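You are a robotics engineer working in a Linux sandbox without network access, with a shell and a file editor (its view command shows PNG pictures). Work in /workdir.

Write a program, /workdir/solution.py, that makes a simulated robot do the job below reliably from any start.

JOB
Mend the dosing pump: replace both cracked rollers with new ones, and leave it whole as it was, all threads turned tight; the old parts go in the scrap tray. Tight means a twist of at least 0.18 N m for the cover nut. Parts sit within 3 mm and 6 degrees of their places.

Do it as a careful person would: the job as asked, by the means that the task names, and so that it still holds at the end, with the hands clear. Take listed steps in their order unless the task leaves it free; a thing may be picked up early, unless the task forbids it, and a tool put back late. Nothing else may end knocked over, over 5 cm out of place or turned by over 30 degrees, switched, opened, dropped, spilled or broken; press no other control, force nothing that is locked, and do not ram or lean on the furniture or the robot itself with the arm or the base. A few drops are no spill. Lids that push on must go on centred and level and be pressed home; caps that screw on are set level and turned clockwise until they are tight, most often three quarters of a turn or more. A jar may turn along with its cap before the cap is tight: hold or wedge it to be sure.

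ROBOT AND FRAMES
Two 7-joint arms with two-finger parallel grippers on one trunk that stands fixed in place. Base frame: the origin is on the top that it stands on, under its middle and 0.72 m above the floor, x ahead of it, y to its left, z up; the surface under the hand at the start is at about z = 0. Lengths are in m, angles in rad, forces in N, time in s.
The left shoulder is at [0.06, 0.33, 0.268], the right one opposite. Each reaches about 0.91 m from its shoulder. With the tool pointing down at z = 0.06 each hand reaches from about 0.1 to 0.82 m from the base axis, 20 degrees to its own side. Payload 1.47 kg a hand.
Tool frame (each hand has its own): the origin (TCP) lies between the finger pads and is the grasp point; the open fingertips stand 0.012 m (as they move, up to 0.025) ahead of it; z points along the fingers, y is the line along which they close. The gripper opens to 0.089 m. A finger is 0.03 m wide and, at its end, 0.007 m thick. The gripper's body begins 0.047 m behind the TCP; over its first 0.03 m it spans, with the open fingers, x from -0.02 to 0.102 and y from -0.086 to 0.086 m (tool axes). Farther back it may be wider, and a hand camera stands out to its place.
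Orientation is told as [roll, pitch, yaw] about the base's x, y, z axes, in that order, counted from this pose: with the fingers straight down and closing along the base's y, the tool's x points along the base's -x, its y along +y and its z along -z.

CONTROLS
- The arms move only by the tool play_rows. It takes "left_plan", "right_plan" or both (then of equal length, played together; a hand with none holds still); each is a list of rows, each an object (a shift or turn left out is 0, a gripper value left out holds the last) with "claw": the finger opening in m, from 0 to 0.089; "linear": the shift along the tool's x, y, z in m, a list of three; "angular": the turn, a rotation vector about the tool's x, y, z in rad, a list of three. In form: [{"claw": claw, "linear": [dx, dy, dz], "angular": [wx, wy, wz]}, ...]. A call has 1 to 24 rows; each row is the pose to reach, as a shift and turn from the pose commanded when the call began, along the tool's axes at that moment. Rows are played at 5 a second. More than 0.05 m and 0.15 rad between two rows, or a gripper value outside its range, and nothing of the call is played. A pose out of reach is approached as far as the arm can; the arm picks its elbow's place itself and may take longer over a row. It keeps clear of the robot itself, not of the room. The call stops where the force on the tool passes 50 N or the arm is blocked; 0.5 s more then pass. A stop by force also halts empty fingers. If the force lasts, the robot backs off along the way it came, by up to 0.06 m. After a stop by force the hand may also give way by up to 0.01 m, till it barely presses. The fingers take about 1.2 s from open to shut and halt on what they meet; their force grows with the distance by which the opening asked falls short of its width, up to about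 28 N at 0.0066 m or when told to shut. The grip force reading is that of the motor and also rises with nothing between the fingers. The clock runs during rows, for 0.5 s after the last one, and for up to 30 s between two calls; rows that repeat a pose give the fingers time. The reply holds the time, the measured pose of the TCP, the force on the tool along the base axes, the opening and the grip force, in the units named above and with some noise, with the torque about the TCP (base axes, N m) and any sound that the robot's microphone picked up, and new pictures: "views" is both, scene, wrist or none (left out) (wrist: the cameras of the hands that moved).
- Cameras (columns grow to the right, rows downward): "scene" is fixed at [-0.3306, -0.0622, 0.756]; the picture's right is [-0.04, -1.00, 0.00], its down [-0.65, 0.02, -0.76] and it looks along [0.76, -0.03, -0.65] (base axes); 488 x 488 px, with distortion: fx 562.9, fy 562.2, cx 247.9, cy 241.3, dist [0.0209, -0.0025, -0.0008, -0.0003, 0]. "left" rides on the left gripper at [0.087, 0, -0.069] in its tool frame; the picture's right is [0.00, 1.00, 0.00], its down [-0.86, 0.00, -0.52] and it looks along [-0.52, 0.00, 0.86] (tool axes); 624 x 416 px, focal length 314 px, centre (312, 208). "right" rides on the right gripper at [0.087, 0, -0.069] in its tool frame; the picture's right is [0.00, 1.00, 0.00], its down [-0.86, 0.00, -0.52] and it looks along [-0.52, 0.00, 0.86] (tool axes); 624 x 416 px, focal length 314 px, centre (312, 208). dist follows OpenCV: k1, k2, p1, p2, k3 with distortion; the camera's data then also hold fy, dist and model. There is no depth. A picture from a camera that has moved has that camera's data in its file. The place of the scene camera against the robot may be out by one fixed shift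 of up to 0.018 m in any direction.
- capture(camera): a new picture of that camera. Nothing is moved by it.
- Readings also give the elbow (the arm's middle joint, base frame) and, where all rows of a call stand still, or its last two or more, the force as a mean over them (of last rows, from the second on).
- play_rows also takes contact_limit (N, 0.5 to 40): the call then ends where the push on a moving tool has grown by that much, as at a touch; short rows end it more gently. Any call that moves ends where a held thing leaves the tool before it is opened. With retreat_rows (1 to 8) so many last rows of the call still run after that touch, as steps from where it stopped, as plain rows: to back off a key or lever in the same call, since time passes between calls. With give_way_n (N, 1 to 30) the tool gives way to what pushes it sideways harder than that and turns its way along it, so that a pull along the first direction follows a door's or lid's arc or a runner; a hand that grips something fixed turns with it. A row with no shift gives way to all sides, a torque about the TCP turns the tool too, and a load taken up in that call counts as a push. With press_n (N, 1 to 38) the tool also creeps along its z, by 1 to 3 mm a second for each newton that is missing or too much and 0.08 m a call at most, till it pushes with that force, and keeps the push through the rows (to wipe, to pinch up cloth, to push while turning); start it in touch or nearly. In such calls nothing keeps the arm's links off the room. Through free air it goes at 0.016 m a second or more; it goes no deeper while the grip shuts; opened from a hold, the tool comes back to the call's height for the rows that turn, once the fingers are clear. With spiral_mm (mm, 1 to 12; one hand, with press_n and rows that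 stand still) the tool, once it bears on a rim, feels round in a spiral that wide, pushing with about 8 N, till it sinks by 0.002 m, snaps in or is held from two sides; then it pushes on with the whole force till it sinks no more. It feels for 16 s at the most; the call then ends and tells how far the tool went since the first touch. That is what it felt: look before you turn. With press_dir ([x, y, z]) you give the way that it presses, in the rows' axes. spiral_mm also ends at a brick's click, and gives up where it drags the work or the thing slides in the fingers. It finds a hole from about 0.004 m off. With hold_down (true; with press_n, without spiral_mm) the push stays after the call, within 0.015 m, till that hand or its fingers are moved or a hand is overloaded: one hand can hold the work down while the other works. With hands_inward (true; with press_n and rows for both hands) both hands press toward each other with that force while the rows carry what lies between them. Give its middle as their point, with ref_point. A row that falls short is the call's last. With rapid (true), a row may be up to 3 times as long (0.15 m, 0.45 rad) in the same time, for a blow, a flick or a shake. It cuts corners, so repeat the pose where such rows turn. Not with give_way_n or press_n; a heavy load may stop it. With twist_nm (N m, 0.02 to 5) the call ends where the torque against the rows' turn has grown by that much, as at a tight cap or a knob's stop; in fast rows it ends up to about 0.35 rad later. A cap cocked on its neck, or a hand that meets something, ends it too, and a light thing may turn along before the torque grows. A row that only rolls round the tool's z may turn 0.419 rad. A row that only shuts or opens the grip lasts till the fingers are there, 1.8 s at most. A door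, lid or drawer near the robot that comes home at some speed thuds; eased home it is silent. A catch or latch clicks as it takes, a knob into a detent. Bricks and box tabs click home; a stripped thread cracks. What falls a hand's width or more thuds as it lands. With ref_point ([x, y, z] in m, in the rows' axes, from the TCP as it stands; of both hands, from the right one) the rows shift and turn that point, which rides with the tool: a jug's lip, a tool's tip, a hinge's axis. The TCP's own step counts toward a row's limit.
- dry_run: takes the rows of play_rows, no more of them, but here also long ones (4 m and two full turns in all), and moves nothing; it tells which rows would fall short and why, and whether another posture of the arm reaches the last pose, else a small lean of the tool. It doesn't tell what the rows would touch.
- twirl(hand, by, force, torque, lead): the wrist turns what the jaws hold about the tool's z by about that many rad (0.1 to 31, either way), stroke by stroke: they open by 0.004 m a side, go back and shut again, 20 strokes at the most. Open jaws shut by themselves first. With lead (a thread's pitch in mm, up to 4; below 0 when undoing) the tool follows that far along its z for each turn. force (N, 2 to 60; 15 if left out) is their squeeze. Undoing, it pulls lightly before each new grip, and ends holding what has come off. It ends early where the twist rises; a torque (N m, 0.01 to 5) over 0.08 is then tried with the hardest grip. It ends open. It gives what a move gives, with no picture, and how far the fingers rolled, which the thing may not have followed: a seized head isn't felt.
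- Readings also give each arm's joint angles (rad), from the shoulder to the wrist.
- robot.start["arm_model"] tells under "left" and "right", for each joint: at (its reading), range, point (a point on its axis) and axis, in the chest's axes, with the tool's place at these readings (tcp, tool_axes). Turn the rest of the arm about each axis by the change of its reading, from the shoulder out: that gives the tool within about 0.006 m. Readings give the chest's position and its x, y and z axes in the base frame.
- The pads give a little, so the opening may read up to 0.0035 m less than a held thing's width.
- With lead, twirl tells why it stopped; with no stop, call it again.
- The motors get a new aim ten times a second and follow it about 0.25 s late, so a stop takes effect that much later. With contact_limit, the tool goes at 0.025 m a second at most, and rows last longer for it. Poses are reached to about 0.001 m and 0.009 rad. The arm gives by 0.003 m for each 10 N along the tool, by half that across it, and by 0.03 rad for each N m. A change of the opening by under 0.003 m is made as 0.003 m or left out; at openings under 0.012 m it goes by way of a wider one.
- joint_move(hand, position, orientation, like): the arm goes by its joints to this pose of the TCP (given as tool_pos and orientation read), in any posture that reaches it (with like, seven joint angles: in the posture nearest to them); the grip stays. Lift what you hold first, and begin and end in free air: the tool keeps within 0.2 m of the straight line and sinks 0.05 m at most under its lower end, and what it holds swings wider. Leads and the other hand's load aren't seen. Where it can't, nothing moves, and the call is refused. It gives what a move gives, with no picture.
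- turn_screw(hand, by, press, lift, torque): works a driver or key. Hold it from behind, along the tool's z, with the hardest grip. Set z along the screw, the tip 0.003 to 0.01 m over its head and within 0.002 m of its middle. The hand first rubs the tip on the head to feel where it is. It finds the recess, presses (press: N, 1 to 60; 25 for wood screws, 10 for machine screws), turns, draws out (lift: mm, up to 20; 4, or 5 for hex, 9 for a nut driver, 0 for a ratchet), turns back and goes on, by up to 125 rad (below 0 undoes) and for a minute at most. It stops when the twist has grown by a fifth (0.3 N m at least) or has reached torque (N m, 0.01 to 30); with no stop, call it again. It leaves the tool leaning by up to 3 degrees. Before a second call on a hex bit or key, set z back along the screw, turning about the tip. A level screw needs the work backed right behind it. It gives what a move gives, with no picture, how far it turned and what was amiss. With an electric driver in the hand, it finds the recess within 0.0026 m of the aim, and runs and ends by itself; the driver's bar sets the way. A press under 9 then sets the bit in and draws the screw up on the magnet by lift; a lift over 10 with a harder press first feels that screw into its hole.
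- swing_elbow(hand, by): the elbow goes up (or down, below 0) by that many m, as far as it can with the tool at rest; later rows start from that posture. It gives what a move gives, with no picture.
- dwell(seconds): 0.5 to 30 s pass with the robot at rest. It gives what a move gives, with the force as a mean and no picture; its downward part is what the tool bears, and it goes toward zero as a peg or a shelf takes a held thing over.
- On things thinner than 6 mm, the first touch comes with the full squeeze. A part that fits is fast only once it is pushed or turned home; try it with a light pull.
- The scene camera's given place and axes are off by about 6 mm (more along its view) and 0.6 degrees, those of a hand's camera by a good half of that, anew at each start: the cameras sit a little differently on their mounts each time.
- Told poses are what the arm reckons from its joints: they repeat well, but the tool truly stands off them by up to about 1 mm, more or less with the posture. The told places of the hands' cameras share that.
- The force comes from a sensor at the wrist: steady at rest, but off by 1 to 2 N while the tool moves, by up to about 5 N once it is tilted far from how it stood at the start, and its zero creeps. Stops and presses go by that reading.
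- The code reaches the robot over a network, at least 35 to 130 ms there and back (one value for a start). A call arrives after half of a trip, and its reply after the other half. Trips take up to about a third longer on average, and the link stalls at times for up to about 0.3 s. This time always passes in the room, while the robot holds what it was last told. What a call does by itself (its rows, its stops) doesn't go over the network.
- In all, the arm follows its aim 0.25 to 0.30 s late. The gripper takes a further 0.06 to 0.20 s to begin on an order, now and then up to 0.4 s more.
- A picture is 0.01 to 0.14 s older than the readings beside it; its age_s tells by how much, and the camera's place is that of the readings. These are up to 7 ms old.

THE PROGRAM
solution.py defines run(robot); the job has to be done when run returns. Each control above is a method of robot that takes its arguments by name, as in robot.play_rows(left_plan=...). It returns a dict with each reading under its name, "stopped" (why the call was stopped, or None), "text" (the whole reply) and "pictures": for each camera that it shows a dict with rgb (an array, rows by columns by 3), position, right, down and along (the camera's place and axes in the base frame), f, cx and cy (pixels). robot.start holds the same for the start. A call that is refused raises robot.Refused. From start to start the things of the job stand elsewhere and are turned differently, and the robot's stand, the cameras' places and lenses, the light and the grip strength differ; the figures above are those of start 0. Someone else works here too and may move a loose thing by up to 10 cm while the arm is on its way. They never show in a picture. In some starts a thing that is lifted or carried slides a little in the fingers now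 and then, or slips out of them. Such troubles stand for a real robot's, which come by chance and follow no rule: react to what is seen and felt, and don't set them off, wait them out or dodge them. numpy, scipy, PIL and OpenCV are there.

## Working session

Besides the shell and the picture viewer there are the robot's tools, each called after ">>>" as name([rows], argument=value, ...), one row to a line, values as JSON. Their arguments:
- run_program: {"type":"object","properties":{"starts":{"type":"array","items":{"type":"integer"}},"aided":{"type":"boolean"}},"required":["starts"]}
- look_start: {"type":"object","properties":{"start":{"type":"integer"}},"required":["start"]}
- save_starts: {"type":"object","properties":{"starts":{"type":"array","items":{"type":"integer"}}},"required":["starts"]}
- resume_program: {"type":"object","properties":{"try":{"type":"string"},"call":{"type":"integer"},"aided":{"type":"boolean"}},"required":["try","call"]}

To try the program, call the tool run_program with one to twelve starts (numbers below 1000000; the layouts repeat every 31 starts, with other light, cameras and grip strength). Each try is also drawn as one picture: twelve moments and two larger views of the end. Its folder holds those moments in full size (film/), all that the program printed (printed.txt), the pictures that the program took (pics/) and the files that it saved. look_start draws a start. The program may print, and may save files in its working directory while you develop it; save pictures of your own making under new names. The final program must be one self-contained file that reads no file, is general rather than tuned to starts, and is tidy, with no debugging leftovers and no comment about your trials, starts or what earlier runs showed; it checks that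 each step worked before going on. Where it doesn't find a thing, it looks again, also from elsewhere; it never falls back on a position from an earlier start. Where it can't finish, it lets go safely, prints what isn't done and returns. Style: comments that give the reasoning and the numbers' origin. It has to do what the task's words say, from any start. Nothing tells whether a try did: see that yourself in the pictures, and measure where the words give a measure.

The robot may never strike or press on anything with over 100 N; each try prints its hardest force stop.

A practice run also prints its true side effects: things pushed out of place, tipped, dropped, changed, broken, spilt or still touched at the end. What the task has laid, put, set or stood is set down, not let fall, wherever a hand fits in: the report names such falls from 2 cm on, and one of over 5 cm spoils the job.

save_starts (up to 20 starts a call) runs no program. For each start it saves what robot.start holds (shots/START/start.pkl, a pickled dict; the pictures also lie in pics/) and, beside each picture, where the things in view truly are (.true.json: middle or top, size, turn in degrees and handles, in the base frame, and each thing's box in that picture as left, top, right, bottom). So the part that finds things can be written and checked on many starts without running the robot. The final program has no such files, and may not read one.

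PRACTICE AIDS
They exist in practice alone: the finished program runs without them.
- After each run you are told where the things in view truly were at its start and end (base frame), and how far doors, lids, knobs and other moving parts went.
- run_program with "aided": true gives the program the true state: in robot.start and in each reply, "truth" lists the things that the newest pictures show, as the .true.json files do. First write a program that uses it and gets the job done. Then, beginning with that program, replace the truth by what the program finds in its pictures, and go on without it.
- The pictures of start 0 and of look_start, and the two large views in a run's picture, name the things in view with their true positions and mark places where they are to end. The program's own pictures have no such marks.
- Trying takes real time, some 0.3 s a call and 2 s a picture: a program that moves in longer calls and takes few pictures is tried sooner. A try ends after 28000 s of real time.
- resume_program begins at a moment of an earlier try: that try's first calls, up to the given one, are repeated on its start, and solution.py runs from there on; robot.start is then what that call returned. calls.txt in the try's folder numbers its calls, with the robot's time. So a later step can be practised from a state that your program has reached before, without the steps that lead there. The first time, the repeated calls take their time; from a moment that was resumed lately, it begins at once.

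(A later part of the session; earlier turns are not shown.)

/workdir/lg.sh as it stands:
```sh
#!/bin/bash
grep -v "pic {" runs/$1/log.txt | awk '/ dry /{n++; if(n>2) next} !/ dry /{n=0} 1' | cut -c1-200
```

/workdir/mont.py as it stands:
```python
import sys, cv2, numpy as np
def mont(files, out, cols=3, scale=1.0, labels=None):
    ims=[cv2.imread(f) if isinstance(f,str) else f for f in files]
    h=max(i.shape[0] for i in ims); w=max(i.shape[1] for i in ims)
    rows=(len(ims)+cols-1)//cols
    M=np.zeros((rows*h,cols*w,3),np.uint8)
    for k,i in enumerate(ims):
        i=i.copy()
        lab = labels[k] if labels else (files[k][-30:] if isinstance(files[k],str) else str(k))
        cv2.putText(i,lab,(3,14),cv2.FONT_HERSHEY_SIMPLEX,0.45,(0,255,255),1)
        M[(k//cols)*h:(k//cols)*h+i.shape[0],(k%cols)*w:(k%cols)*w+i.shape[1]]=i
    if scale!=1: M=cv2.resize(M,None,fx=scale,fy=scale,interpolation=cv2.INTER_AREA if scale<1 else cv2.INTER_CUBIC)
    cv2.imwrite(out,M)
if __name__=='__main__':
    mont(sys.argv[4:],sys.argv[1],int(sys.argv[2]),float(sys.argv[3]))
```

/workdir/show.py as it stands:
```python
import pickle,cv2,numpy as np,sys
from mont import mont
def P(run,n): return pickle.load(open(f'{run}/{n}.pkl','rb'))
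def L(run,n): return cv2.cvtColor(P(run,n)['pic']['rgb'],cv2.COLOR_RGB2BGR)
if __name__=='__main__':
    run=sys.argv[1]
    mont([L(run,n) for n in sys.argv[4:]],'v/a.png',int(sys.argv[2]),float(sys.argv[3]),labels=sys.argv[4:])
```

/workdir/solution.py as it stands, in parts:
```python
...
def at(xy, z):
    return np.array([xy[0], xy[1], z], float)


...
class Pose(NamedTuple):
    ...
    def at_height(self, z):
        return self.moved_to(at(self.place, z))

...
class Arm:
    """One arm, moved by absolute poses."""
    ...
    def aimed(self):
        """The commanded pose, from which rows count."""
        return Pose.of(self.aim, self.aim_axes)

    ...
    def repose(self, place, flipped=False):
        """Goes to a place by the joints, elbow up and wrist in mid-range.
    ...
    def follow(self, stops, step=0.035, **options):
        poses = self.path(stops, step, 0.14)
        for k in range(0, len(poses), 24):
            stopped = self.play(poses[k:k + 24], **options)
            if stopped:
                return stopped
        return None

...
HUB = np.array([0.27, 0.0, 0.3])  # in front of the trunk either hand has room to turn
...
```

```bash
cd /workdir && ./lg.sh 045_start312 | grep -n "q \[" | cut -c1-170 | tail -50; ./lg.sh 045_start312 | tail -30
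```

```text
[988 1207s]   recognise -> (True, [259.9, 64.4, 21.0], 'err [-0.1, -0.6, -1.0] tilt 0 dyaw 42')
[990 1210s]   lower -> (-0.3, 'F', [-0.1, 0.1, 0.8])
[991 1210s]   seen shows [-0.2, 0.5, 0.0] 0.78 err [-0.1, -0.6, -1.0] tilt 0 dyaw 42
[992 1212s]   close_on -> ([0.1, 0.0, 10.2], 'err [-0.1, -0.6, -1.0] tilt 0 dyaw 42', 0.0261)
[993 1213s] put_in nut
[994 1214s]    swing_elbow [1.581, 0.435, -0.824, 2.211, -2.637, -0.693, 2.674]
[994 1214s]    swing_elbow {'hand': 'left', 'by': 0.15} None ['left hand out of reach, approached as far as the arm can: row 1'] p [259.9, 64.0, 51.0] F [-0.4, 0.1, 0.8] w 0.0261
[995 1214s]   dry 13 : row 10, 11, 12, 13 (row 10: joint 6 at its end (1 is at the shoulder); short by 0.024 m and 0.035 rad; another posture of the arm reaches the last pose)
[996 1214s]   dry 13 : row 9, 10, 11, 12, 13 (row 9: joint 6, 7 at its end (1 is at the shoulder); short by 0.033 m and 0.052 rad; another posture of the arm reaches the last pose)
[1023 1225s]    swing_elbow [1.817, 0.374, -1.107, 1.576, -2.801, -1.403, 2.82]
[1023 1225s]    swing_elbow {'hand': 'left', 'by': 0.15} None ['left hand out of reach, approached as far as the arm can: row 1'] p [270.2, 0.5, 300.0] F [-0.2, 0.4, 0.6] w 0.0261
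[1024 1225s]   dry 12 : row 6, 7, 8, 9, 10, 11, 12 (row 6: joint 6, 7 at its end (1 is at the shoulder); short by 0.042 m and 0.035 rad; another posture of the arm reaches the last pose)
[1025 1225s]   dry 12 : row 5, 6, 7, 8, 9, 10, 11, 12 (row 5: joint 6, 7 at its end (1 is at the shoulder); short by 0.031 m and 0.087 rad; another posture of the arm reaches the last po
[1048 1225s]  FAIL put_in the left arm has no way there
Stopped: the left arm has no way there
Not done: fit nut
[1048 1225s] leave
[1048 1225s] lay_aside nut
[1048 1225s]   free_spots -> [([395.0, -150.0], 0), ([225.0, 0.0], 0), ([300.0, 0.0], 0)]
[1048 1225s]   ranked 291 of 360 2.3 s
[1049 1234s]    swing_elbow [1.67, 0.302, -0.869, 1.567, -2.904, -1.381, 2.92]
[1049 1234s]    swing_elbow {'hand': 'left', 'by': 0.15} None ['left hand out of reach, approached as far as the arm can: row 1'] p [270.0, 0.6, 300.0] F [-0.2, -0.1, 0.5] w 0.0261
[1050 1234s]   dry 18 : row 6, 7, 8, 9, 10, 11, 12, 13, 14, 15, 16, 17, 18 (row 6: joint 6, 7 at its end (1 is at the shoulder); short by 0.005 m and 0.209 rad; another posture of the ar
[1051 1234s]   dry 18 : row 6, 7, 8, 9, 10, 11, 12, 13, 14, 15, 16, 17, 18 (row 6: joint 6, 7 at its end (1 is at the shoulder); short by 0.002 m and 0.192 rad; another posture of the ar
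[1071 1241s]   approach -> ([220.0, 65.0, 28.0], 100, 0.0, 0.0, 'room', [30.0, 40.0, 40.0], 'q', [2.0, 0.5, -1.2, 2.3, -2.4, -0.7, 2.0])
[1072 1243s]    play_rows {'contact_limit': 3} stopped in row 7 (left hand): the force on the tool changed by as much as w [] p [220.4, 65.4, 31.0] F [-0.4, 0.3, 1.5] w 0.0261
[1072 1243s]   lower -> (18.7, 'F', [-0.4, 0.3, 1.5])
[1075 1247s]    swing_elbow [1.794, 0.304, -0.904, 2.285, -2.77, -0.7, 2.365]
[1075 1247s]    swing_elbow {'hand': 'left', 'by': 0.15} None ['left hand out of reach, approached as far as the arm can: row 1'] p [220.5, 65.6, 76.0] F [-0.1, 0.1, 0.7] w 0.0393
[1077 1250s]   approach -> ([220.0, 66.0, 300.0], 100, (-0.0), (-0.0), 'room', [40.0, 40.0, 40.0], 'q', [2.6, 0.3, -1.9, 1.9, -2.8, -1.3, 2.4])
```

```bash
cd /workdir && ./lg.sh 045_start311 | grep -n "scrap\|seen scrap\|recognise" | tail -30; python3 - <<'E'
import pickle,glob
s=pickle.load(open(sorted(glob.glob('shots/*/start.pkl'))[0],'rb'))
print(s['arm_model']['left']['range'], s['arm_model']['right']['range'])
E
```

```text
219:[285 514s]   seen scrap [6.4, 4.6, 0.0] 0.86 err [-0.8, -0.2, -0.0] tilt 0 dyaw 0
221:[288 518s]   recognise -> (True, [86.4, 161.8, 33.0], 'err [-0.6, -0.2, 0.0] tilt 0 dyaw 0')
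224:[291 523s]   seen scrap [6.6, 4.7, 0.0] 0.84 err [-0.6, -0.2, 0.0] tilt 0 dyaw 0
226:[294 527s]   recognise -> (True, [86.0, 162.1, 33.0], 'err [-1.0, 0.1, 0.0] tilt 0 dyaw 0')
229:[297 531s]   seen scrap [6.7, 4.4, 0.0] 0.87 err [-1.0, 0.1, 0.0] tilt 0 dyaw 0
231:[300 535s]   recognise -> (True, [86.4, 161.7, 33.0], 'err [-0.6, -0.3, 0.0] tilt 0 dyaw 0')
232:[300 535s]  FAIL scrap the scrap tray is never where it was last seen
233:Trying again: the scrap tray is never where it was last seen
234:[300 535s] scrap cracked roller
237:[303 540s]   seen scrap [6.5, 4.5, 0.0] 0.87 err [-0.6, -0.3, 0.0] tilt 0 dyaw 0
239:[306 543s]   recognise -> (True, [86.4, 161.7, 33.0], 'err [-0.6, -0.3, 0.0] tilt 0 dyaw 0')
242:[309 548s]   seen scrap [6.3, 4.6, 0.0] 0.82 err [-0.6, -0.3, 0.0] tilt 0 dyaw 0
244:[312 552s]   recognise -> (True, [86.3, 161.7, 33.0], 'err [-0.7, -0.3, 0.0] tilt 0 dyaw 0')
247:[315 556s]   seen scrap [6.4, 5.1, 0.0] 0.85 err [-0.7, -0.3, 0.0] tilt 0 dyaw 0
249:[318 560s]   recognise -> (True, [86.3, 161.9, 33.0], 'err [-0.7, -0.1, -0.0] tilt 0 dyaw 0')
252:[321 565s]   seen scrap [6.8, 4.5, 0.0] 0.86 err [-0.7, -0.1, -0.0] tilt 0 dyaw 0
254:[324 568s]   recognise -> (True, [86.1, 161.9, 33.0], 'err [-0.9, -0.1, -0.0] tilt 0 dyaw 0')
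255:[324 568s]  FAIL scrap the scrap tray is never where it was last seen
256:Trying again: the scrap tray is never where it was last seen
257:[324 568s] scrap cracked roller
260:[327 573s]   seen scrap [7.0, 4.4, 0.0] 0.89 err [-0.9, -0.1, -0.0] tilt 0 dyaw 0
262:[330 577s]   recognise -> (True, [86.3, 161.8, 33.0], 'err [-0.7, -0.2, -0.0] tilt 0 dyaw 0')
265:[333 582s]   seen scrap [6.2, 4.5, 0.0] 0.87 err [-0.7, -0.2, -0.0] tilt 0 dyaw 0
267:[336 585s]   recognise -> (True, [86.2, 161.6, 33.0], 'err [-0.8, -0.4, 0.0] tilt 0 dyaw 0')
270:[339 590s]   seen scrap [6.6, 4.9, 0.0] 0.85 err [-0.8, -0.4, 0.0] tilt 0 dyaw 0
272:[342 594s]   recognise -> (True, [86.2, 161.7, 33.0], 'err [-0.8, -0.3, -0.0] tilt 0 dyaw 0')
275:[345 598s]   seen scrap [6.6, 4.7, 0.0] 0.87 err [-0.8, -0.3, -0.0] tilt 0 dyaw 0
277:[348 602s]   recognise -> (True, [86.1, 161.8, 33.0], 'err [-0.9, -0.2, 0.0] tilt 0 dyaw 0')
278:[348 602s]  FAIL scrap the scrap tray is never where it was last seen
279:Stopped: the scrap tray is never where it was last seen
[[-3.05433, 3.05433], [-2.02458, 2.05949], [-3.05433, 3.05433], [-0.05236, 3.15905], [-3.05433, 3.05433], [-1.65806, 3.10669], [-3.05433, 3.05433]] [[-3.05433, 3.05433], [-2.02458, 2.05949], [-3.05433, 3.05433], [-0.05236, 3.15905], [-3.05433, 3.05433], [-1.65806, 3.10669], [-3.05433, 3.05433]]
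```

```bash
cd /workdir && sed -n 1,400p dev/parts.py; grep -n "pic {" runs/045_start311/log.txt | awk -F'[][ ]' '{print NR, $2}' | tr '\n' ';' | cut -c1-600; ls runs/045_start311/pics | head -80 | tr '\n' ' '
```

```text
# ---------------------------------------------------------------- the parts and how they are found

TIP = 0.025  # how far the nearly shut fingertips stand ahead of the TCP
MAT = 0.003  # the mat's thickness


class Kind:
    """A kind of thing. Its place is the centre of its top, its heading that of its length.

    half: half length and width of what is seen and gripped (one number: a radius); height: of that;
    hold: the TCP's height over the top in a grip; base: half length, half width and height of a
    body under it; holes: their places along its length, and radii; blind: whether it has a hole in
    its underside alone. The sizes are those of this pump model, in m.
    """

    def __init__(self, colour, half, height, hold=0.0, base=None, holes=(), blind=False):
        self.colour, self.height, self.hold, self.base, self.blind = colour, height, hold, base, blind
        self.ways_up = (1,) if blind or base else (1, -1)
        self.round = np.isscalar(half)
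        self.half = np.broadcast_to(half, 2).astype(float)
        self.width = 2 * self.half[1]
        self.tall = height + (base[2] if base else 0)
        self.radius = half if self.round else float(np.hypot(*(base or half)[:2]))
        self.shape = cylinder(half, height) if self.round else block(*half, height)
        self.spine = np.array([0, 0, height / 2] if self.round else [half[0] / 2, 0, 0])  # where the pads hold it, each way
        # Its outside, which must not hit anything on the way.
        x, y = (base or self.half)[:2]
        self.skin = skin([(-self.tall, -x, x, -y, y), (-height if base else 0, -x, x, -y, y)], 9, self.round).reshape(-1, 3)
        self.outlines = [(self.shape, colour)]
        self.face = [(circle(half, 0) if self.round else block(*half, 0, 0), None)]
        self.face += [(circle(radius, 0) + [along, 0, 0], "dark") for along, radius in holes]
        if holes:  # a white side has the grey of the bench, a green one lies in shadow; top and holes always stand out
            self.outlines = [(circle(half, 0) if self.round else block(*half, 0, 0), colour)]
            self.outlines += [(circle(radius, 0) + [along, 0, 0], "not " + colour) for along, radius in holes]


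# Each hold leaves the fingertips 1 to 3 mm over what lies under the part or, for a roller, beside it.
NUT = Kind("dark", 0.013, 0.018, hold=0.010, blind=True)
COVER = Kind("blue", (0.0275, 0.006), 0.016, hold=0.012, base=(0.063, 0.074, 0.058))
CAP = Kind("red", 0.009, 0.013, hold=0.014, blind=True)
BAR = Kind("green", (0.030, 0.010), 0.010, hold=0.0165, holes=[(-0.0205, 0.0031), (0, 0.0046), (0.0205, 0.0031)])
OLD_ROLLER = Kind("brown", 0.009, 0.024, hold=0.0125)
NEW_ROLLER = Kind("white", 0.009, 0.024, hold=0.0125, holes=[(0, 0.0038)])
TRAY = Kind("red", (0.075, 0.060), 0.030)


class Sighting:
    """Where a thing was seen; share is the part of its outline that lay on an edge of the picture."""

    def __init__(self, top, yaw, share):
        self.top, self.yaw, self.share = top, yaw, share


def settle(view, kind, top, yaw, reaches=(7, 4, 3)):
    """Slides and turns the model at its height until its outlines lie on the picture's edges."""
    start = x = np.array([top[0], top[1], yaw] + [0.0] * len(kind.outlines))
    # Weak pulls fix what the edges leave free. Each outline may be a little fat or thin all round.
    pulls = np.array([30, 30, 1e3 if kind.round else 1] + [2] * len(kind.outlines))
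    for reach in reaches:
        edges = [outline_edges(view, shape, at(x, top[2]), turned(x[2]), tint, reach) for shape, tint in kind.outlines]

        def misses(x):
            return np.concatenate([edge_misses(view, found, at(x, top[2]), turned(x[2])) + fat
                                   for found, fat in zip(edges, x[3:])])

        x = least_squares(lambda x: np.concatenate([misses(x), (x - start) * pulls]), x, loss="soft_l1",
                          f_scale=reach / 6, x_scale=[1e-3, 1e-3, 1e-2] + [1] * len(edges)).x
    in_sight = sum(max(found[3], 0.5 * OUTLINE_POINTS) for found in edges)
    return Sighting(at(x, top[2]), x[2], (np.abs(misses(x)) < 1.0).sum() / in_sight)


def mat_share(view, kind, place):
    """How much of the floor round a thing's foot is the blue mat rather than the grey bench."""
    ring = at(place, 0) + circle(kind.radius + 0.008, 0)
    mat, grey = (view.at_points(view.mask(colour), ring).sum() for colour in ("mat", "white"))
    return mat / max(mat + grey, 1)


def ring_places(view):
    """Where a white ring of a roller's size, with a dark bore and darker round it, lies at a roller's height."""
    top = NEW_ROLLER.tall + MAT / 2
    steps = np.arange(-0.33, 0.33, 0.001)
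    middle = view.on_plane(view.centre - [0, 60], top)
    grid = np.dstack(np.meshgrid(middle[0] + steps, middle[1] + steps, [top]))
    pixel = view.project(grid)
    light = np.log(blurred(view.sample(view.light, pixel), 0.8) + 10)
    ring, outside = ring_values(light, 6.3), ring_values(light, 13)
    score = np.minimum(0.5 * (ring[1] - blurred(light, 1.0)), ring[4] - outside[8])
    score *= (view.sample(view.open & view.mask("white"), pixel) > 0.5) & view.inside(pixel, 6)
    return [grid[row, column] for column, row in peaks(score, 0.04)[:8]]


def sightings(view, kind, floor=None):
    """All things of a kind that stand on the bench in this picture; floor is the height under them, if it is known."""
    guesses = []
    if kind is NEW_ROLLER:
        guesses = [(place, 0.0) for place in ring_places(view)]
    else:
        top = kind.tall + MAT / 2
        # On the mat a nut's top may shine; on the brighter bench its shadow is dark as well.
        colours = ("dark", "black") if kind is NUT else (kind.colour,)
        for pixels in (blob for colour in colours for blob in view.blobs(view.mask(colour), 25)):
            flat = view.on_plane(pixels, top - kind.height / 2)[:, :2]
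            box = cv2.boxPoints(cv2.minAreaRect((flat * 1000).astype(np.float32))) / 1000
            length = max(box[1] - box[0], box[2] - box[1], key=np.linalg.norm)
            place, yaw = at(box.mean(0), top), np.arctan2(length[1], length[0])
            area = cv2.contourArea(cv2.convexHull(view.project(place + kind.shape @ turned(yaw).T).astype(np.float32)))
            if 0.5 * area < len(pixels) < 1.5 * area:
                guesses.append((place, yaw))
    found = []
    for place, yaw in guesses:
        # A pixel covers more ground from afar; the search must not jump to the next edge of a small thing.
        pixels_across = kind.width * view.focal / np.linalg.norm(place - view.place)
        reaches = np.clip(pixels_across * np.array([0.12, 0.07, 0.04]), 2, 10)
        under = MAT * (mat_share(view, kind, place) > 0.33) if floor is None else floor  # the thing hides some of the mat
        top = view.on_plane(view.project(place), kind.tall + under)
        seen = settle(view, kind, top, yaw, reaches)
        if seen.share > (0.8 if kind is NEW_ROLLER else 0.55):  # bolts and print make 0.75 of a roller's outline
            found.append(seen)
    return found
1 5;2 11;3 15;4 20;5 23;6 123;7 126;8 129;9 132;10 179;11 183;12 186;13 189;14 200;15 205;16 210;17 214;18 217;19 220;20 230;21 233;22 237;23 240;24 243;25 246;26 249;27 252;28 255;29 258;30 261;31 264;32 267;33 270;34 273;35 276;36 279;37 282;38 285;39 288;40 291;41 294;42 297;43 300;44 303;45 306;46 309;47 312;48 315;49 318;50 321;51 324;52 327;53 330;54 333;55 336;56 339;57 342;58 345;59 348;
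000_left.json 000_left.png 000_right.json 000_right.png 000_scene.json 000_scene.png 006_left.json 006_left.png 013_left.json 013_left.png 018_left.json 018_left.png 024_left.json 024_left.png 028_left.json 028_left.png 152_left.json 152_left.png 155_left.json 155_left.png 158_left.json 158_left.png 161_left.json 161_left.png 214_left.json 214_left.png 218_left.json 218_left.png 221_left.json 221_left.png 224_left.json 224_left.png 236_left.json 236_left.png 242_left.json 242_left.png 247_left.json 247_left.png 251_left.json 251_left.png 255_left.json 255_left.png 258_left.json 258_left.png 269_left.json 269_left.png 272_left.json 272_left.png 276_left.json 276_left.png 279_left.json 279_left.png 282_left.json 282_left.png 285_left.json 285_left.png 289_left.json 289_left.png 292_left.json 292_left.png 295_left.json 295_left.png 298_left.json 298_left.png 301_left.json 301_left.png 304_left.json 304_left.png 308_left.json 308_left.png 311_left.json 311_left.png 314_left.json 314_left.png 317_left.json 317_left.png 320_left.json 320_left.png 323_left.json 323_left.png 
```

```bash
cd /workdir && grep -n "'q', \[" runs/045_start312/log.txt | sed "s/.*approach -> //" | awk '{print NR": "$0}' | grep -n -- "-2\.[0-9], -[01]\.[0-9], [-0-9.]*\])" | head -5; grep -n "'q', \[\|swing_elbow \[\|joint_move \[" runs/045_start312/log.txt | tail -42 | cut -c1-190
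```

```text
54:54: ([207.0, -167.0, 180.0], 120, 0, 0.0, 'room', [40.0, 40.0, 40.0], 'q', [1.7, 1.0, -1.0, 1.1, -2.4, -1.4, 2.9])
55:55: ([222.0, -170.0, 180.0], 40, 0, 0.0, 'room', [40.0, 40.0, 40.0], 'q', [1.5, 0.9, -0.7, 1.0, -2.6, -1.4, 1.7])
56:56: ([222.0, -185.0, 180.0], -40, 0, 0.0, 'room', [40.0, 40.0, 40.0], 'q', [1.4, 1.0, -0.5, 0.8, -2.8, -1.4, 0.4])
57:57: ([117.0, -149.0, 38.0], 100, 0.0, 0.0, 'room', [21.0, 34.0, 29.0], 'q', [2.1, 1.0, -1.1, 1.5, -2.2, -1.2, 2.5])
58:58: ([272.0, -171.0, 90.0], 90, 0.0, 0.0, 'room', [-5.0, 40.0, 40.0], 'q', [1.5, 1.1, -1.0, 1.0, -2.3, -1.4, 2.3])
491:[521 846s]   approach -> ([324.0, 441.0, 86.0], 90, 0.0, 0.0, 'room', [40.0, 40.0, 40.0], 'q', [0.9, 0.1, -1.4, 2.3, -2.9, -0.8, 0.9])
499:[528 854s]    swing_elbow [0.745, 0.229, -1.281, 2.34, -2.819, -0.763, 0.808]
501:[532 861s]    swing_elbow [1.463, 0.26, -0.576, 1.559, -3.004, -1.37, 3.011]
505:[537 870s]   approach -> ([262.0, -151.0, 137.0], 0, 0.0, 0.0, 'room', [11.0, 40.0, 40.0], 'q', [1.4, 0.8, -0.5, 0.9, -2.8, -1.5, 1.0])
519:[551 889s]   approach -> ([260.0, 5.0, 31.0], 150, 0.0, 0.0, 'room', [12.0, 36.0, 40.0], 'q', [1.9, 0.8, -1.3, 2.1, -2.2, -1.0, 2.8])
527:[558 896s]    swing_elbow [1.7, 0.628, -0.927, 2.039, -2.443, -0.824, 2.976]
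529:[560 900s]   approach -> ([262.0, -89.0, 143.0], 116, 0.0, 0.0, 'room', [5.0, 40.0, 40.0], 'q', [1.8, 0.8, -1.2, 1.5, -2.3, -1.3, 2.5])
537:[567 907s]    swing_elbow [1.431, 0.567, -0.489, 1.447, -2.862, -1.189, 2.922]
539:[569 909s]   approach -> ([262.0, -89.0, 143.0], 116, 0.0, 0.0, 'room', [9.0, 40.0, 40.0], 'q', [1.4, 0.6, -0.5, 1.4, -2.9, -1.2, 2.9])
556:[618 1001s]    swing_elbow [1.328, 0.552, -0.318, 1.438, -2.965, -1.176, 0.157]
558:[621 1008s]   approach -> ([200.0, 50.0, 31.0], 120, 0.0, 0.0, 'room', [22.0, 40.0, 40.0], 'q', [2.2, 0.5, -1.3, 2.3, -2.4, -0.8, 2.4])
566:[628 1016s]    swing_elbow [1.567, 0.316, -0.557, 2.267, -2.857, -0.623, 2.897]
593:[657 1027s]    swing_elbow [1.55, 0.278, -0.702, 1.557, -2.96, -1.377, 2.971]
625:[683 1036s]    swing_elbow [1.552, 0.279, -0.703, 1.555, -2.96, -1.379, 2.971]
646:[704 1043s]   approach -> ([294.0, 70.0, 28.0], -180, 0.0, 0.0, 'room', [40.0, 40.0, 40.0], 'q', [1.9, 1.1, -1.5, 2.3, -1.9, -1.2, 2.8])
651:[709 1053s]    swing_elbow [1.836, 0.761, -1.351, 2.203, -2.204, -0.988, 3.061]
653:[713 1059s]    swing_elbow [1.325, 0.241, -0.405, 1.553, -3.044, -1.368, 3.047]
655:[715 1063s]   approach -> ([295.0, 69.0, 31.0], 110, 0.0, 0.0, 'room', [36.0, 40.0, 40.0], 'q', [1.4, 0.4, -0.7, 2.1, -2.8, -0.7, 2.4])
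688:[750 1079s]    swing_elbow [1.695, 0.311, -0.899, 1.569, -2.896, -1.381, 2.911]
720:[776 1088s]    swing_elbow [1.695, 0.311, -0.899, 1.569, -2.896, -1.381, 2.911]
741:[797 1095s]   approach -> ([260.0, 65.0, 28.0], 140, 0.0, 0.0, 'room', [40.0, 40.0, 40.0], 'q', [1.9, 0.7, -1.3, 2.3, -2.2, -0.9, 2.5])
746:[802 1105s]    swing_elbow [1.635, 0.375, -0.867, 2.199, -2.714, -0.738, 2.925]
748:[804 1107s]   approach -> ([260.0, 65.0, 31.0], 130, 0.0, 0.0, 'room', [40.0, 40.0, 40.0], 'q', [1.7, 0.4, -1.0, 2.2, -2.6, -0.8, 2.7])
756:[811 1114s]    swing_elbow [1.59, 0.435, -0.836, 2.218, -2.627, -0.689, 2.66]
783:[840 1126s]    swing_elbow [1.82, 0.375, -1.108, 1.574, -2.801, -1.401, 2.824]
815:[866 1134s]    swing_elbow [1.672, 0.304, -0.871, 1.567, -2.904, -1.381, 2.922]
836:[887 1142s]   approach -> ([294.0, 70.0, 28.0], -180, 0.0, 0.0, 'room', [40.0, 40.0, 40.0], 'q', [1.9, 1.1, -1.5, 2.3, -1.9, -1.2, 2.8])
841:[892 1152s]    swing_elbow [1.84, 0.771, -1.361, 2.206, -2.196, -0.995, 3.054]
843:[896 1158s]    swing_elbow [1.817, 0.389, -1.119, 1.567, -2.787, -1.414, 2.803]
845:[898 1161s]   approach -> ([295.0, 70.0, 31.0], 110, 0.0, 0.0, 'room', [37.0, 40.0, 40.0], 'q', [1.7, 0.5, -1.1, 2.2, -2.5, -0.8, 2.1])
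853:[905 1169s]    swing_elbow [1.304, 0.424, -0.59, 2.129, -2.77, -0.684, 2.379]
880:[934 1179s]    swing_elbow [1.681, 0.318, -0.883, 1.559, -2.899, -1.389, 2.915]
912:[960 1188s]    swing_elbow [1.681, 0.318, -0.883, 1.559, -2.899, -1.389, 2.915]
932:[980 1194s]   approach -> ([261.0, 65.0, 28.0], 140, 0.0, 0.0, 'room', [40.0, 40.0, 40.0], 'q', [1.9, 0.7, -1.3, 2.3, -2.2, -0.9, 2.4])
937:[985 1205s]    swing_elbow [1.646, 0.382, -0.887, 2.199, -2.7, -0.742, 2.904]
939:[987 1207s]   approach -> ([260.0, 65.0, 31.0], 130, 0.0, 0.0, 'room', [40.0, 40.0, 40.0], 'q', [1.7, 0.4, -1.0, 2.2, -2.6, -0.8, 2.7])
947:[994 1214s]    swing_elbow [1.581, 0.435, -0.824, 2.211, -2.637, -0.693, 2.674]
974:[1023 1225s]    swing_elbow [1.817, 0.374, -1.107, 1.576, -2.801, -1.403, 2.82]
1008:[1049 1234s]    swing_elbow [1.67, 0.302, -0.869, 1.567, -2.904, -1.381, 2.92]
1030:[1071 1241s]   approach -> ([220.0, 65.0, 28.0], 100, 0.0, 0.0, 'room', [30.0, 40.0, 40.0], 'q', [2.0, 0.5, -1.2, 2.3, -2.4, -0.7, 2.0])
1033:[1075 1247s]    swing_elbow [1.794, 0.304, -0.904, 2.285, -2.77, -0.7, 2.365]
1035:[1077 1250s]   approach -> ([220.0, 66.0, 300.0], 100, (-0.0), (-0.0), 'room', [40.0, 40.0, 40.0], 'q', [2.6, 0.3, -1.9, 1.9, -2.8, -1.3, 2.4])
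```

```bash
cd /workdir && grep -n "'q', \[\|swing_elbow \[\|joint_move \[" runs/045_start312/log.txt | awk -F: '$1>330 && $1<500' | cut -c1-190; cat t43.py | head -30; sed -n 205,224p <(./lg.sh 045_start311)
```

```text
342:[383 670s]   approach -> ([207.0, -167.0, 180.0], 120, 0, 0.0, 'room', [40.0, 40.0, 40.0], 'q', [1.7, 1.0, -1.0, 1.1, -2.4, -1.4, 2.9])
345:[385 672s]    swing_elbow [1.686, 0.925, -0.932, 1.093, -2.438, -1.424, 2.979]
350:[390 676s]   approach -> ([222.0, -170.0, 180.0], 40, 0, 0.0, 'room', [40.0, 40.0, 40.0], 'q', [1.5, 0.9, -0.7, 1.0, -2.6, -1.4, 1.7])
359:[399 681s]   approach -> ([222.0, -185.0, 180.0], -40, 0, 0.0, 'room', [40.0, 40.0, 40.0], 'q', [1.4, 1.0, -0.5, 0.8, -2.8, -1.4, 0.4])
365:[403 694s]   approach -> ([117.0, -149.0, 38.0], 100, 0.0, 0.0, 'room', [21.0, 34.0, 29.0], 'q', [2.1, 1.0, -1.1, 1.5, -2.2, -1.2, 2.5])
374:[410 701s]    swing_elbow [1.918, 0.895, -0.808, 1.501, -2.435, -1.054, 2.684]
376:[412 705s]   approach -> ([272.0, -171.0, 90.0], 90, 0.0, 0.0, 'room', [-5.0, 40.0, 40.0], 'q', [1.5, 1.1, -1.0, 1.0, -2.3, -1.4, 2.3])
387:[421 719s]    swing_elbow [1.422, 1.126, -0.853, 0.782, -2.393, -1.489, 2.429]
389:[423 724s]   approach -> ([315.0, 124.0, 30.0], 180, 0.0, 0.0, 'room', [18.0, 40.0, 40.0], 'q', [1.8, 0.8, -1.5, 2.3, -2.1, -1.0, 2.8])
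397:[430 731s]    swing_elbow [1.583, 0.578, -1.159, 2.279, -2.346, -0.78, 2.995]
399:[432 736s]   approach -> ([272.0, -150.0, 104.0], 90, 0.0, 0.0, 'room', [3.0, 40.0, 40.0], 'q', [1.6, 1.0, -1.1, 1.2, -2.3, -1.4, 2.2])
408:[439 746s]    swing_elbow [1.367, 0.862, -0.464, 1.07, -2.782, -1.285, 2.512]
410:[441 749s]   approach -> ([286.0, 66.0, 30.0], 120, 0.0, 0.0, 'room', [20.0, 40.0, 40.0], 'q', [1.7, 0.5, -1.1, 2.2, -2.5, -0.8, 2.3])
418:[448 756s]    swing_elbow [1.414, 0.443, -0.7, 2.149, -2.693, -0.693, 2.506]
420:[450 760s]   approach -> ([272.0, -151.0, 115.0], 90, 0.0, 0.0, 'room', [3.0, 40.0, 40.0], 'q', [1.5, 1.0, -0.8, 1.1, -2.5, -1.3, 2.3])
430:[457 769s]    swing_elbow [1.274, 0.831, -0.26, 1.059, -2.941, -1.271, 2.608]
432:[460 776s]   approach -> ([326.0, 440.0, 86.0], -90, 0.0, 0.0, 'room', [40.0, 40.0, 40.0], 'q', [0.8, 1.2, -1.8, 2.5, -2.0, -1.5, 3.0])
440:[467 784s]    swing_elbow [0.826, 1.182, -1.77, 2.487, -1.963, -1.382, 3.044]
451:[481 802s]    swing_elbow [1.651, 0.298, -0.841, 1.564, -2.913, -1.382, 1.426]
460:[492 809s]    swing_elbow [1.396, 0.246, -0.494, 1.557, -3.023, -1.367, 3.025]
477:[505 820s]   approach -> ([325.0, 439.0, 86.0], -90, 0.0, 0.0, 'room', [40.0, 40.0, 40.0], 'q', [0.8, 1.3, -1.8, 2.5, -1.9, -1.5, 3.0])
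482:[510 827s]    swing_elbow [0.829, 1.203, -1.848, 2.464, -2.014, -1.449, 3.056]
489:[519 841s]    swing_elbow [1.787, 0.354, -1.047, 1.573, -2.831, -1.395, 2.852]
491:[521 846s]   approach -> ([324.0, 441.0, 86.0], 90, 0.0, 0.0, 'room', [40.0, 40.0, 40.0], 'q', [0.9, 0.1, -1.4, 2.3, -2.9, -0.8, 0.9])
499:[528 854s]    swing_elbow [0.745, 0.229, -1.281, 2.34, -2.819, -0.763, 0.808]
from t_lib import *
pump,V=run_views('044_start256')
print(list(V))
ims=[crop(bgr(V[n]),V[n],[.246,-.169,.063],110,2) for n in (291,294,297)]
cv2.imwrite('v/a.png',np.hstack(ims))
[272 498s]   approach -> ([50.0, 135.0, 44.0], 30, 0.0, 0.0, 'room', [4.0, 40.0, 26.0], 'q', [1.1, -1.2, 0.5, 3.0, 0.5, 1.3, -1.4])
[273 498s]   seen scrap [7.1, 5.1, 0.0] 0.87 err [-0.9, -0.4, -0.0] tilt 0 dyaw 0
[275 501s]   approach -> ([259.0, 133.0, 300.0], 0, 0.45, 0.0, 'room', [40.0, 40.0, 40.0], 'q', [1.1, -0.4, -0.4, 2.2, 0.1, 1.7, -2.4])
[276 501s]   recognise -> (True, [86.4, 161.8, 33.0], 'err [-0.6, -0.2, -0.0] tilt 0 dyaw 0')
[276 501s]  FAIL scrap the scrap tray is never where it was last seen
Trying again: the scrap tray is never where it was last seen
[276 501s] scrap cracked roller
[276 501s]   ranked 29 of 180 1.1 s
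[278 506s]   approach -> ([50.0, 135.0, 44.0], 30, 0.0, 0.0, 'room', [4.0, 40.0, 26.0], 'q', [1.1, -1.2, 0.5, 3.0, 0.5, 1.3, -1.4])
[279 506s]   seen scrap [6.7, 4.8, 0.0] 0.83 err [-0.6, -0.2, -0.0] tilt 0 dyaw 0
[281 510s]   approach -> ([259.0, 133.0, 300.0], 0, 0.45, 0.0, 'room', [40.0, 40.0, 40.0], 'q', [1.1, -0.4, -0.5, 2.2, 0.1, 1.7, -2.4])
[282 510s]   recognise -> (True, [86.2, 161.8, 33.0], 'err [-0.8, -0.2, -0.0] tilt 0 dyaw 0')
[282 510s]   ranked 29 of 180 1.0 s
[284 514s]   approach -> ([50.0, 135.0, 44.0], 30, 0.0, 0.0, 'room', [4.0, 40.0, 26.0], 'q', [1.1, -1.2, 0.5, 3.0, 0.5, 1.3, -1.4])
[285 514s]   seen scrap [6.4, 4.6, 0.0] 0.86 err [-0.8, -0.2, -0.0] tilt 0 dyaw 0
[287 518s]   approach -> ([259.0, 133.0, 300.0], 0, 0.45, 0.0, 'room', [40.0, 40.0, 40.0], 'q', [1.1, -0.4, -0.5, 2.2, 0.1, 1.7, -2.4])
[288 518s]   recognise -> (True, [86.4, 161.8, 33.0], 'err [-0.6, -0.2, 0.0] tilt 0 dyaw 0')
[288 518s]   ranked 29 of 180 1.0 s
[290 523s]   approach -> ([50.0, 135.0, 44.0], 30, 0.0, 0.0, 'room', [4.0, 40.0, 26.0], 'q', [1.1, -1.1, 0.5, 3.0, 0.5, 1.3, -1.4])
[291 523s]   seen scrap [6.6, 4.7, 0.0] 0.84 err [-0.6, -0.2, 0.0] tilt 0 dyaw 0
```

View /workdir/runs/045_start311/pics/323_left.png

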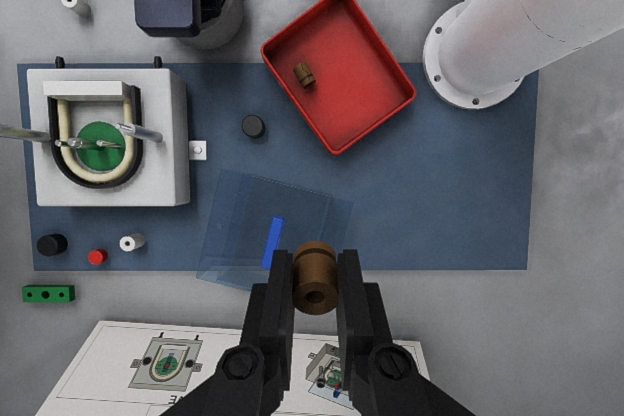

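```bash
cd /workdir && grep -n "'q', \[\|swing_elbow \[\|joint_move \[" runs/045_start312/log.txt | awk -F: '$1>270 && $1<345' | cut -c1-190; cat t_lib.py
```

```text
272:[314 633s]   approach -> ([119.0, -140.0, 106.0], 60, 0, 0.0, 'room', [40.0, 40.0, 25.0], 'q', [1.2, 0.2, 0.3, 2.2, -0.1, 0.8, -0.6])
275:[317 637s]   approach -> ([104.0, -143.0, 106.0], 140, 0, 0.0, 'room', [40.0, 40.0, 40.0], 'q', [1.4, 0.2, 0.1, 2.2, -0.0, 0.8, 0.8])
279:[320 643s]   approach -> ([117.0, -201.0, 73.0], 60, 0.9, 0.0, 'room', [20.0, 40.0, 40.0], 'q', [0.2, 0.9, 0.9, 2.4, -0.8, -0.2, -0.5])
282:[322 645s]    swing_elbow [0.639, 0.681, 0.424, 2.224, -1.361, -0.56, 0.271]
307:[349 656s]    swing_elbow [1.445, 0.25, -0.557, 1.562, -3.005, -1.365, 3.014]
342:[383 670s]   approach -> ([207.0, -167.0, 180.0], 120, 0, 0.0, 'room', [40.0, 40.0, 40.0], 'q', [1.7, 1.0, -1.0, 1.1, -2.4, -1.4, 2.9])
import sys,pickle,os,glob,json
import numpy as np
src=''.join(open(f'dev/{n}.py').read() for n in ['head','motion','vision','parts','astray','bench'] if os.path.exists(f'dev/{n}.py'))
exec(src)
from show import P
from mont import mont
def bgr(v): return cv2.cvtColor(np.clip(v.rgb,0,255).astype(np.uint8),cv2.COLOR_RGB2BGR)
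def draw(im,v,pts,col=(0,255,255)):
    h=cv2.convexHull((v.project(pts)*16).astype(np.int32)); cv2.polylines(im,[h],True,col,1,cv2.LINE_AA,4)
def load_pic(f):
    d=json.load(open(f[:-4]+'.json')); d['rgb']=cv2.cvtColor(cv2.imread(f),cv2.COLOR_BGR2RGB); return d
def run_meta(run):
    L=open('runs/%s/log.txt'%run).read().split('\n')
    l=[x for x in L if 'measure_pump ->' in x][0]
    t=eval(l.split('->')[1].replace('np.float64',''))
    return Pump(np.array(t[0])/1000,t[1]),np.array(t[5]),np.array(t[7],np.float32),t[8]
def run_views(run):
    """all captures of a run as {log call number: View}; v.tag = step in the log"""
    pump,mount,gains,side=run_meta(run)
    L=[];tag=''
    for x in open('runs/%s/log.txt'%run):
        if '   pic {' in x: L.append((int(x[1:].split()[0]),json.loads(x.split('pic ')[1]),tag))
        elif x.startswith('[') and x.split('] ')[1][0]!=' ': tag=x.split('] ')[1].strip()
    fs=[f for f in sorted(glob.glob('runs/%s/pics/*.png'%run),key=lambda f:int(f.split('/')[-1].split('_')[0])) if '/000_' not in f]
    assert len(fs)==len(L),(len(fs),len(L))
    out={}
    for f,(n,l,tag) in zip(fs,L):
        ax=Pose(None,*l['o'][::-1]).axes; d=load_pic(f); own=side in f
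        v=View(d,gains if own else white_balance(d),mount*own,[np.array(l['p'])+b@ax.T for b in finger_bodies(l['w'])]); v.pos,v.tool,v.w,v.tag,v.own,v.yaw=np.array(l['p']),ax,l['w'],tag,own,l['o'][2]; out[n]=v
    return pump,out
def crop(im,v,p,half=70,k=3):
    c=v.project(np.array(p)).round().astype(int); im=cv2.copyMakeBorder(im,half,half,half,half,0); c=np.clip(c,0,[623,415])
    return cv2.resize(im[c[1]:c[1]+2*half,c[0]:c[0]+2*half],None,fx=k,fy=k,interpolation=cv2.INTER_CUBIC)
```

View /workdir/runs/045_start311/pics/320_left.png

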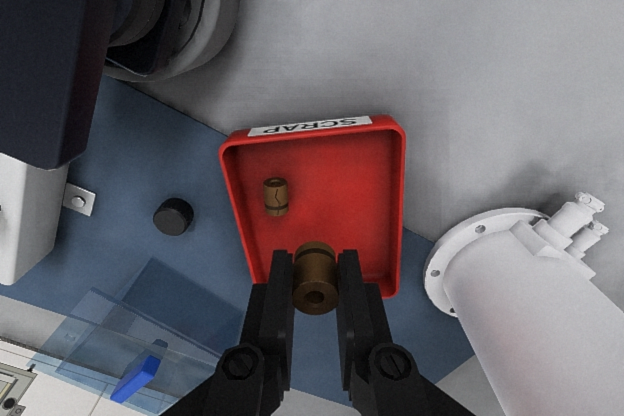

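```bash
cd /workdir && cp -r dev dev_045 && grep -n "swing_elbow" runs/045_start312/calls.txt | sed -n 1,40p | cut -c1-150 | tr '\n' ';' ; cat dev/guard.py; sed -n 1,20p dev/e14.py
```

```text
139:139 286.1 s swing_elbow;245:245 493.9 s swing_elbow;268:268 536.4 s swing_elbow;282:282 560.6 s swing_elbow;322:322 645.3 s swing_elbow;349:349 656.5 s swing_elbow;385:385 671.8 s swing_elbow;410:410 701.2 s swing_elbow;421:421 719.0 s swing_elbow;430:430 730.9 s swing_elbow;439:439 745.7 s swing_elbow;448:448 756.5 s swing_elbow;457:457 769.4 s swing_elbow;467:467 783.9 s swing_elbow;481:481 801.5 s swing_elbow;492:492 808.6 s swing_elbow;510:510 827.2 s swing_elbow;519:519 840.9 s swing_elbow;528:528 853.7 s swing_elbow;532:532 860.9 s swing_elbow;558:558 896.5 s swing_elbow;567:567 907.1 s swing_elbow;618:618 1000.6 s swing_elbow;628:628 1015.5 s swing_elbow;657:657 1027.0 s swing_elbow;683:683 1035.5 s swing_elbow;709:709 1052.8 s swing_elbow;713:713 1059.4 s swing_elbow;750:750 1079.4 s swing_elbow;776:776 1088.3 s swing_elbow;802:802 1104.8 s swing_elbow;811:811 1114.5 s swing_elbow;840:840 1125.5 s swing_elbow;866:866 1134.0 s swing_elbow;892:892 1151.9 s swing_elbow;896:896 1157.9 s swing_elbow;905:905 1168.7 s swing_elbow;934:934 1179.4 s swing_elbow;960:960 1188.0 s swing_elbow;985:985 1205.0 s swing_elbow;
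# ---- practice only: hard limits on a try ----
import time as _time
class _Abort(BaseException): pass
class _Guard:
    def __init__(s,robot,calls,secs):
        s._r=robot; s._n=0; s._calls=calls; s._end=_time.time()+secs; s.start=robot.start; s.Refused=robot.Refused
    def __getattr__(s,k):
        f=getattr(s._r,k)
        def g(*a,**kw):
            s._n+=1
            if s._n>s._calls or _time.time()>s._end: raise _Abort()
            return f(*a,**kw)
        return g
_run=run
def run(robot):
    import signal
    def _al(*a): raise _Abort()
    try:
        signal.signal(signal.SIGALRM,_al); signal.alarm(GUARD_S+120)
    except Exception as e: print('no alarm',e)
    t=_time.time()
    try: _run(_Guard(robot,GUARD_N,GUARD_S))
    except _Abort: print('GUARD ABORT')
    print('wall %.0f s'%(_time.time()-t))
def run(robot):
    m=Mechanic.__new__(Mechanic); _S['m']=m
    robot.start.setdefault('arm_model',{s:{'point':[[0.06,0.33*k,0]]} for s,k in (('left',1),('right',-1))})
    Mechanic.__init__(m,robot); arm=m.arm
    print(robot.start['text'])
    robot.capture(camera='scene')
    r=m.other; r.mend_posture()
    r.follow([Pose(np.array([.35,-.2,.5]),0.0)])
    r.follow([Pose(np.array([.35,-.1,.55]),np.radians(-70),-0.6)]); robot.capture(camera='right')
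    r.follow([Pose(np.array([.35,-.1,.55]),np.radians(-70),-1.0)]); robot.capture(camera='right')
GUARD_N,GUARD_S=700,800
```

```bash
cd /workdir && cat > dev/e15.py <<'E'
def run(robot):
    robot.start.setdefault('arm_model',{s:{'point':[[0.06,0.33*k,0]]} for s,k in (('left',1),('right',-1))})
    arm=Arm(robot,'left')
    print(arm.pose,arm.joints)
    arm.follow([arm.aimed.at_height(0.42)])
    print(arm.pose,arm.joints)
    for place in (arm.aim,at(HUB,0.5),np.array([0.35,0.2,0.45]),np.array([0.45,0.1,0.45])):
        try:
            arm.repose(np.array(place)); print('OK',place,arm.joints,arm.reply['text'][:500]); break
        except robot.Refused as e: print('refused',place,e)
E
cat dev/{head,motion,vision,parts,astray,bench,flow}.py dev/e15.py > solution.py
```

```text
(no output)
```

>>> resume_program(try="045_start312", call=349, aided=true)

```text
start 312: the program crashed; ended at 658 s after 1 calls; force stops 0; side effects: none; picture: runs/046_start312/film.png
truly, at the start (base frame, m): pump tube middle [0.26, -0.15, 0.063], turned -90.0 degrees; roller middle [0.179, -0.009, 0.015], turned 63.0 degrees; roller middle [0.24, 0.106, 0.015], turned -109.0 degrees; rotor bar middle [0.272, -0.15, 0.082], turned -90.0 degrees; pump cover middle [0.262, -0.15, 0.088], turned -90.0 degrees; rotor cap middle [0.272, -0.15, 0.094], turned -90.0 degrees; cover nut middle [0.262, -0.088, 0.118], turned -90.0 degrees; cover nut middle [0.262, -0.212, 0.118], turned -90.0 degrees; cracked roller middle [0.272, -0.129, 0.065], turned -90.0 degrees; cracked roller middle [0.272, -0.171, 0.065], turned -90.0 degrees; scrap top [0.255, 0.24, 0.007], turned -90.0 degrees; leaflet middle [0.553, -0.011, 0.133], turned -87.0 degrees; scrap screen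 middle [0.348, -0.442, 0.017], turned 1.0 degrees; scrap tray middle [0.255, 0.24, 0.018], turned -90.0 degrees; rinse arm middle [0.257, -0.565, 0.014], turned -90.0 degrees; scrap screen middle [0.35, -0.603, 0.017], turned -1.0 degrees
truly, at the end (base frame, m): pump tube middle [0.26, -0.15, 0.063], turned -90.0 degrees; roller middle [0.117, -0.149, 0.012], turned -12.0 degrees; roller middle [0.272, -0.129, 0.065], turned -149.0 degrees; rotor bar middle [0.315, 0.124, 0.008], turned 0.0 degrees; pump cover middle [0.326, 0.441, 0.037], turned 0.0 degrees; rotor cap middle [0.286, 0.066, 0.01], turned -60.0 degrees; cover nut middle [0.261, 0.005, 0.012], turned -47.0 degrees; cover nut middle [0.201, 0.05, 0.012], turned 159.0 degrees; scrap screen middle [0.35, -0.603, 0.017], turned -1.0 degrees; leaflet middle [0.554, -0.011, 0.133], turned -87.0 degrees; rinse arm middle [0.257, -0.565, 0.014], turned -90.0 degrees; wash arm middle [0.193, -0.56, 0.016], turned -90.0 degrees; scrap screen middle [0.348, -0.442, 0.017], turned 1.0 degrees
Pose(place=array([0.27  , 0.0004, 0.2999]), yaw=np.float64(2.138), pitch=np.float64(0.002), roll=np.float64(0.002)) [ 1.445  0.25  -0.557  1.562 -3.005 -1.365  3.014]
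Traceback (most recent call last):
  File "solution.py", line 2065, in run
    arm.follow([arm.aimed.at_height(0.42)])
    ~~~~~~~~~~^^^^^^^^^^^^^^^^^^^^^^^^^^^^^
  File "solution.py", line 241, in follow
    stopped = self.play(poses[k:k + 24], **options)
  File "solution.py", line 235, in play
    raise NoWay("the %s arm cannot get to %s" % (self.side, np.round(poses[-1].place, 3)))
<run_path>.NoWay: the left arm cannot get to [0.27 0.   0.42]
```

```bash
cd /workdir && cat > dev/e15.py <<'E'
def run(robot):
    robot.start.setdefault('arm_model',{s:{'point':[[0.06,0.33*k,0]]} for s,k in (('left',1),('right',-1))})
    arm=Arm(robot,'left')
    print(arm.pose,arm.joints)
    for place in (at(HUB,0.42),at(HUB,0.5),np.array([0.35,0.2,0.45]),np.array([0.45,0.1,0.45]),arm.aim):
        try:
            arm.repose(np.array(place)); print('OK',place,arm.joints,arm.reply['text'][:700]); break
        except robot.Refused as e: print('refused',place,e)
E
cat dev/{head,motion,vision,parts,astray,bench,flow}.py dev/e15.py > solution.py
```

```text
(no output)
```

>>> resume_program(try="045_start312", call=349, aided=true)

```text
start 312: the program ran to its end; ended at 662 s after 1 calls; force stops 0; side effects: none; picture: runs/047_start312/film.png
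truly, at the start (base frame, m): pump tube middle [0.26, -0.15, 0.063], turned -90.0 degrees; roller middle [0.179, -0.009, 0.015], turned 63.0 degrees; roller middle [0.24, 0.106, 0.015], turned -109.0 degrees; rotor bar middle [0.272, -0.15, 0.082], turned -90.0 degrees; pump cover middle [0.262, -0.15, 0.088], turned -90.0 degrees; rotor cap middle [0.272, -0.15, 0.094], turned -90.0 degrees; cover nut middle [0.262, -0.088, 0.118], turned -90.0 degrees; cover nut middle [0.262, -0.212, 0.118], turned -90.0 degrees; cracked roller middle [0.272, -0.129, 0.065], turned -90.0 degrees; cracked roller middle [0.272, -0.171, 0.065], turned -90.0 degrees; scrap top [0.255, 0.24, 0.007], turned -90.0 degrees; leaflet middle [0.553, -0.011, 0.133], turned -87.0 degrees; scrap screen middle [0.348, -0.442, 0.017], turned 1.0 degrees; scrap tray middle [0.255, 0.24, 0.018], turned -90.0 degrees; rinse arm middle [0.257, -0.565, 0.014], turned -90.0 degrees; scrap screen middle [0.35, -0.603, 0.017], turned -1.0 degrees
truly, at the end (base frame, m): pump tube middle [0.26, -0.15, 0.063], turned -90.0 degrees; roller middle [0.117, -0.149, 0.012], turned -12.0 degrees; roller middle [0.272, -0.129, 0.065], turned -149.0 degrees; rotor bar middle [0.315, 0.124, 0.008], turned 0.0 degrees; pump cover middle [0.326, 0.441, 0.037], turned 0.0 degrees; rotor cap middle [0.286, 0.066, 0.01], turned -60.0 degrees; cover nut middle [0.261, 0.005, 0.012], turned -47.0 degrees; cover nut middle [0.201, 0.05, 0.012], turned 159.0 degrees; cracked roller middle [0.274, 0.24, 0.019], turned -30.0 degrees; cracked roller middle [0.275, 0.203, 0.019], turned -113.0 degrees; scrap top [0.255, 0.24, 0.007], turned -90.0 degrees; scrap screen middle [0.35, -0.603, 0.017], turned -1.0 degrees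; rinse arm middle [0.257, -0.565, 0.014], turned -90.0 degrees; leaflet middle [0.554, -0.011, 0.133], turned -87.0 degrees; wash arm middle [0.193, -0.56, 0.016], turned -90.0 degrees; scrap screen middle [0.348, -0.442, 0.017], turned 1.0 degrees
Pose(place=array([0.27  , 0.0004, 0.2999]), yaw=np.float64(2.138), pitch=np.float64(0.002), roll=np.float64(0.002)) [ 1.445  0.25  -0.557  1.562 -3.005 -1.365  3.014]
OK [0.27 0.   0.42] [-0.127 -0.431  0.833  1.731  0.318  1.702 -0.304] t: 662.1
left_tool_pos: [0.2699, -0.0006, 0.4203]
left_orientation: [0.0, 0.002, 2.136]
left_contact_force: [-0.6, 0.0, 0.1]
left_ft_torque: [0.0, -0.09, 0.02]
left_grip_width: 0.0399
left_grasp_force: 0.1
left_joint angles: [-0.127, -0.431, 0.833, 1.731, 0.318, 1.702, -0.304]
left_elbow: [-0.0249, 0.2799, 0.549]
right_tool_pos: [0.3286, -0.5987, 0.4301]
right_orientation: [0.002, -0.004, 2.358]
right_contact_force: [-0.5, 0.0, 0.0]
right_ft_torque: [0.04, -0.05, 0.0]
right_grip_width: 0.0888
right_grasp_force: 0.0
right_joint angles: [2.063, 0.279, -2.908, 1.737, 0.063, 1.681, -0.065]
right_elbow: [0.056, -0.2961, 0.5642]
chest position: [-0.0001, 0.0001, 0.268]
chest axes: [[1.0, 0.0, 0.0]
```

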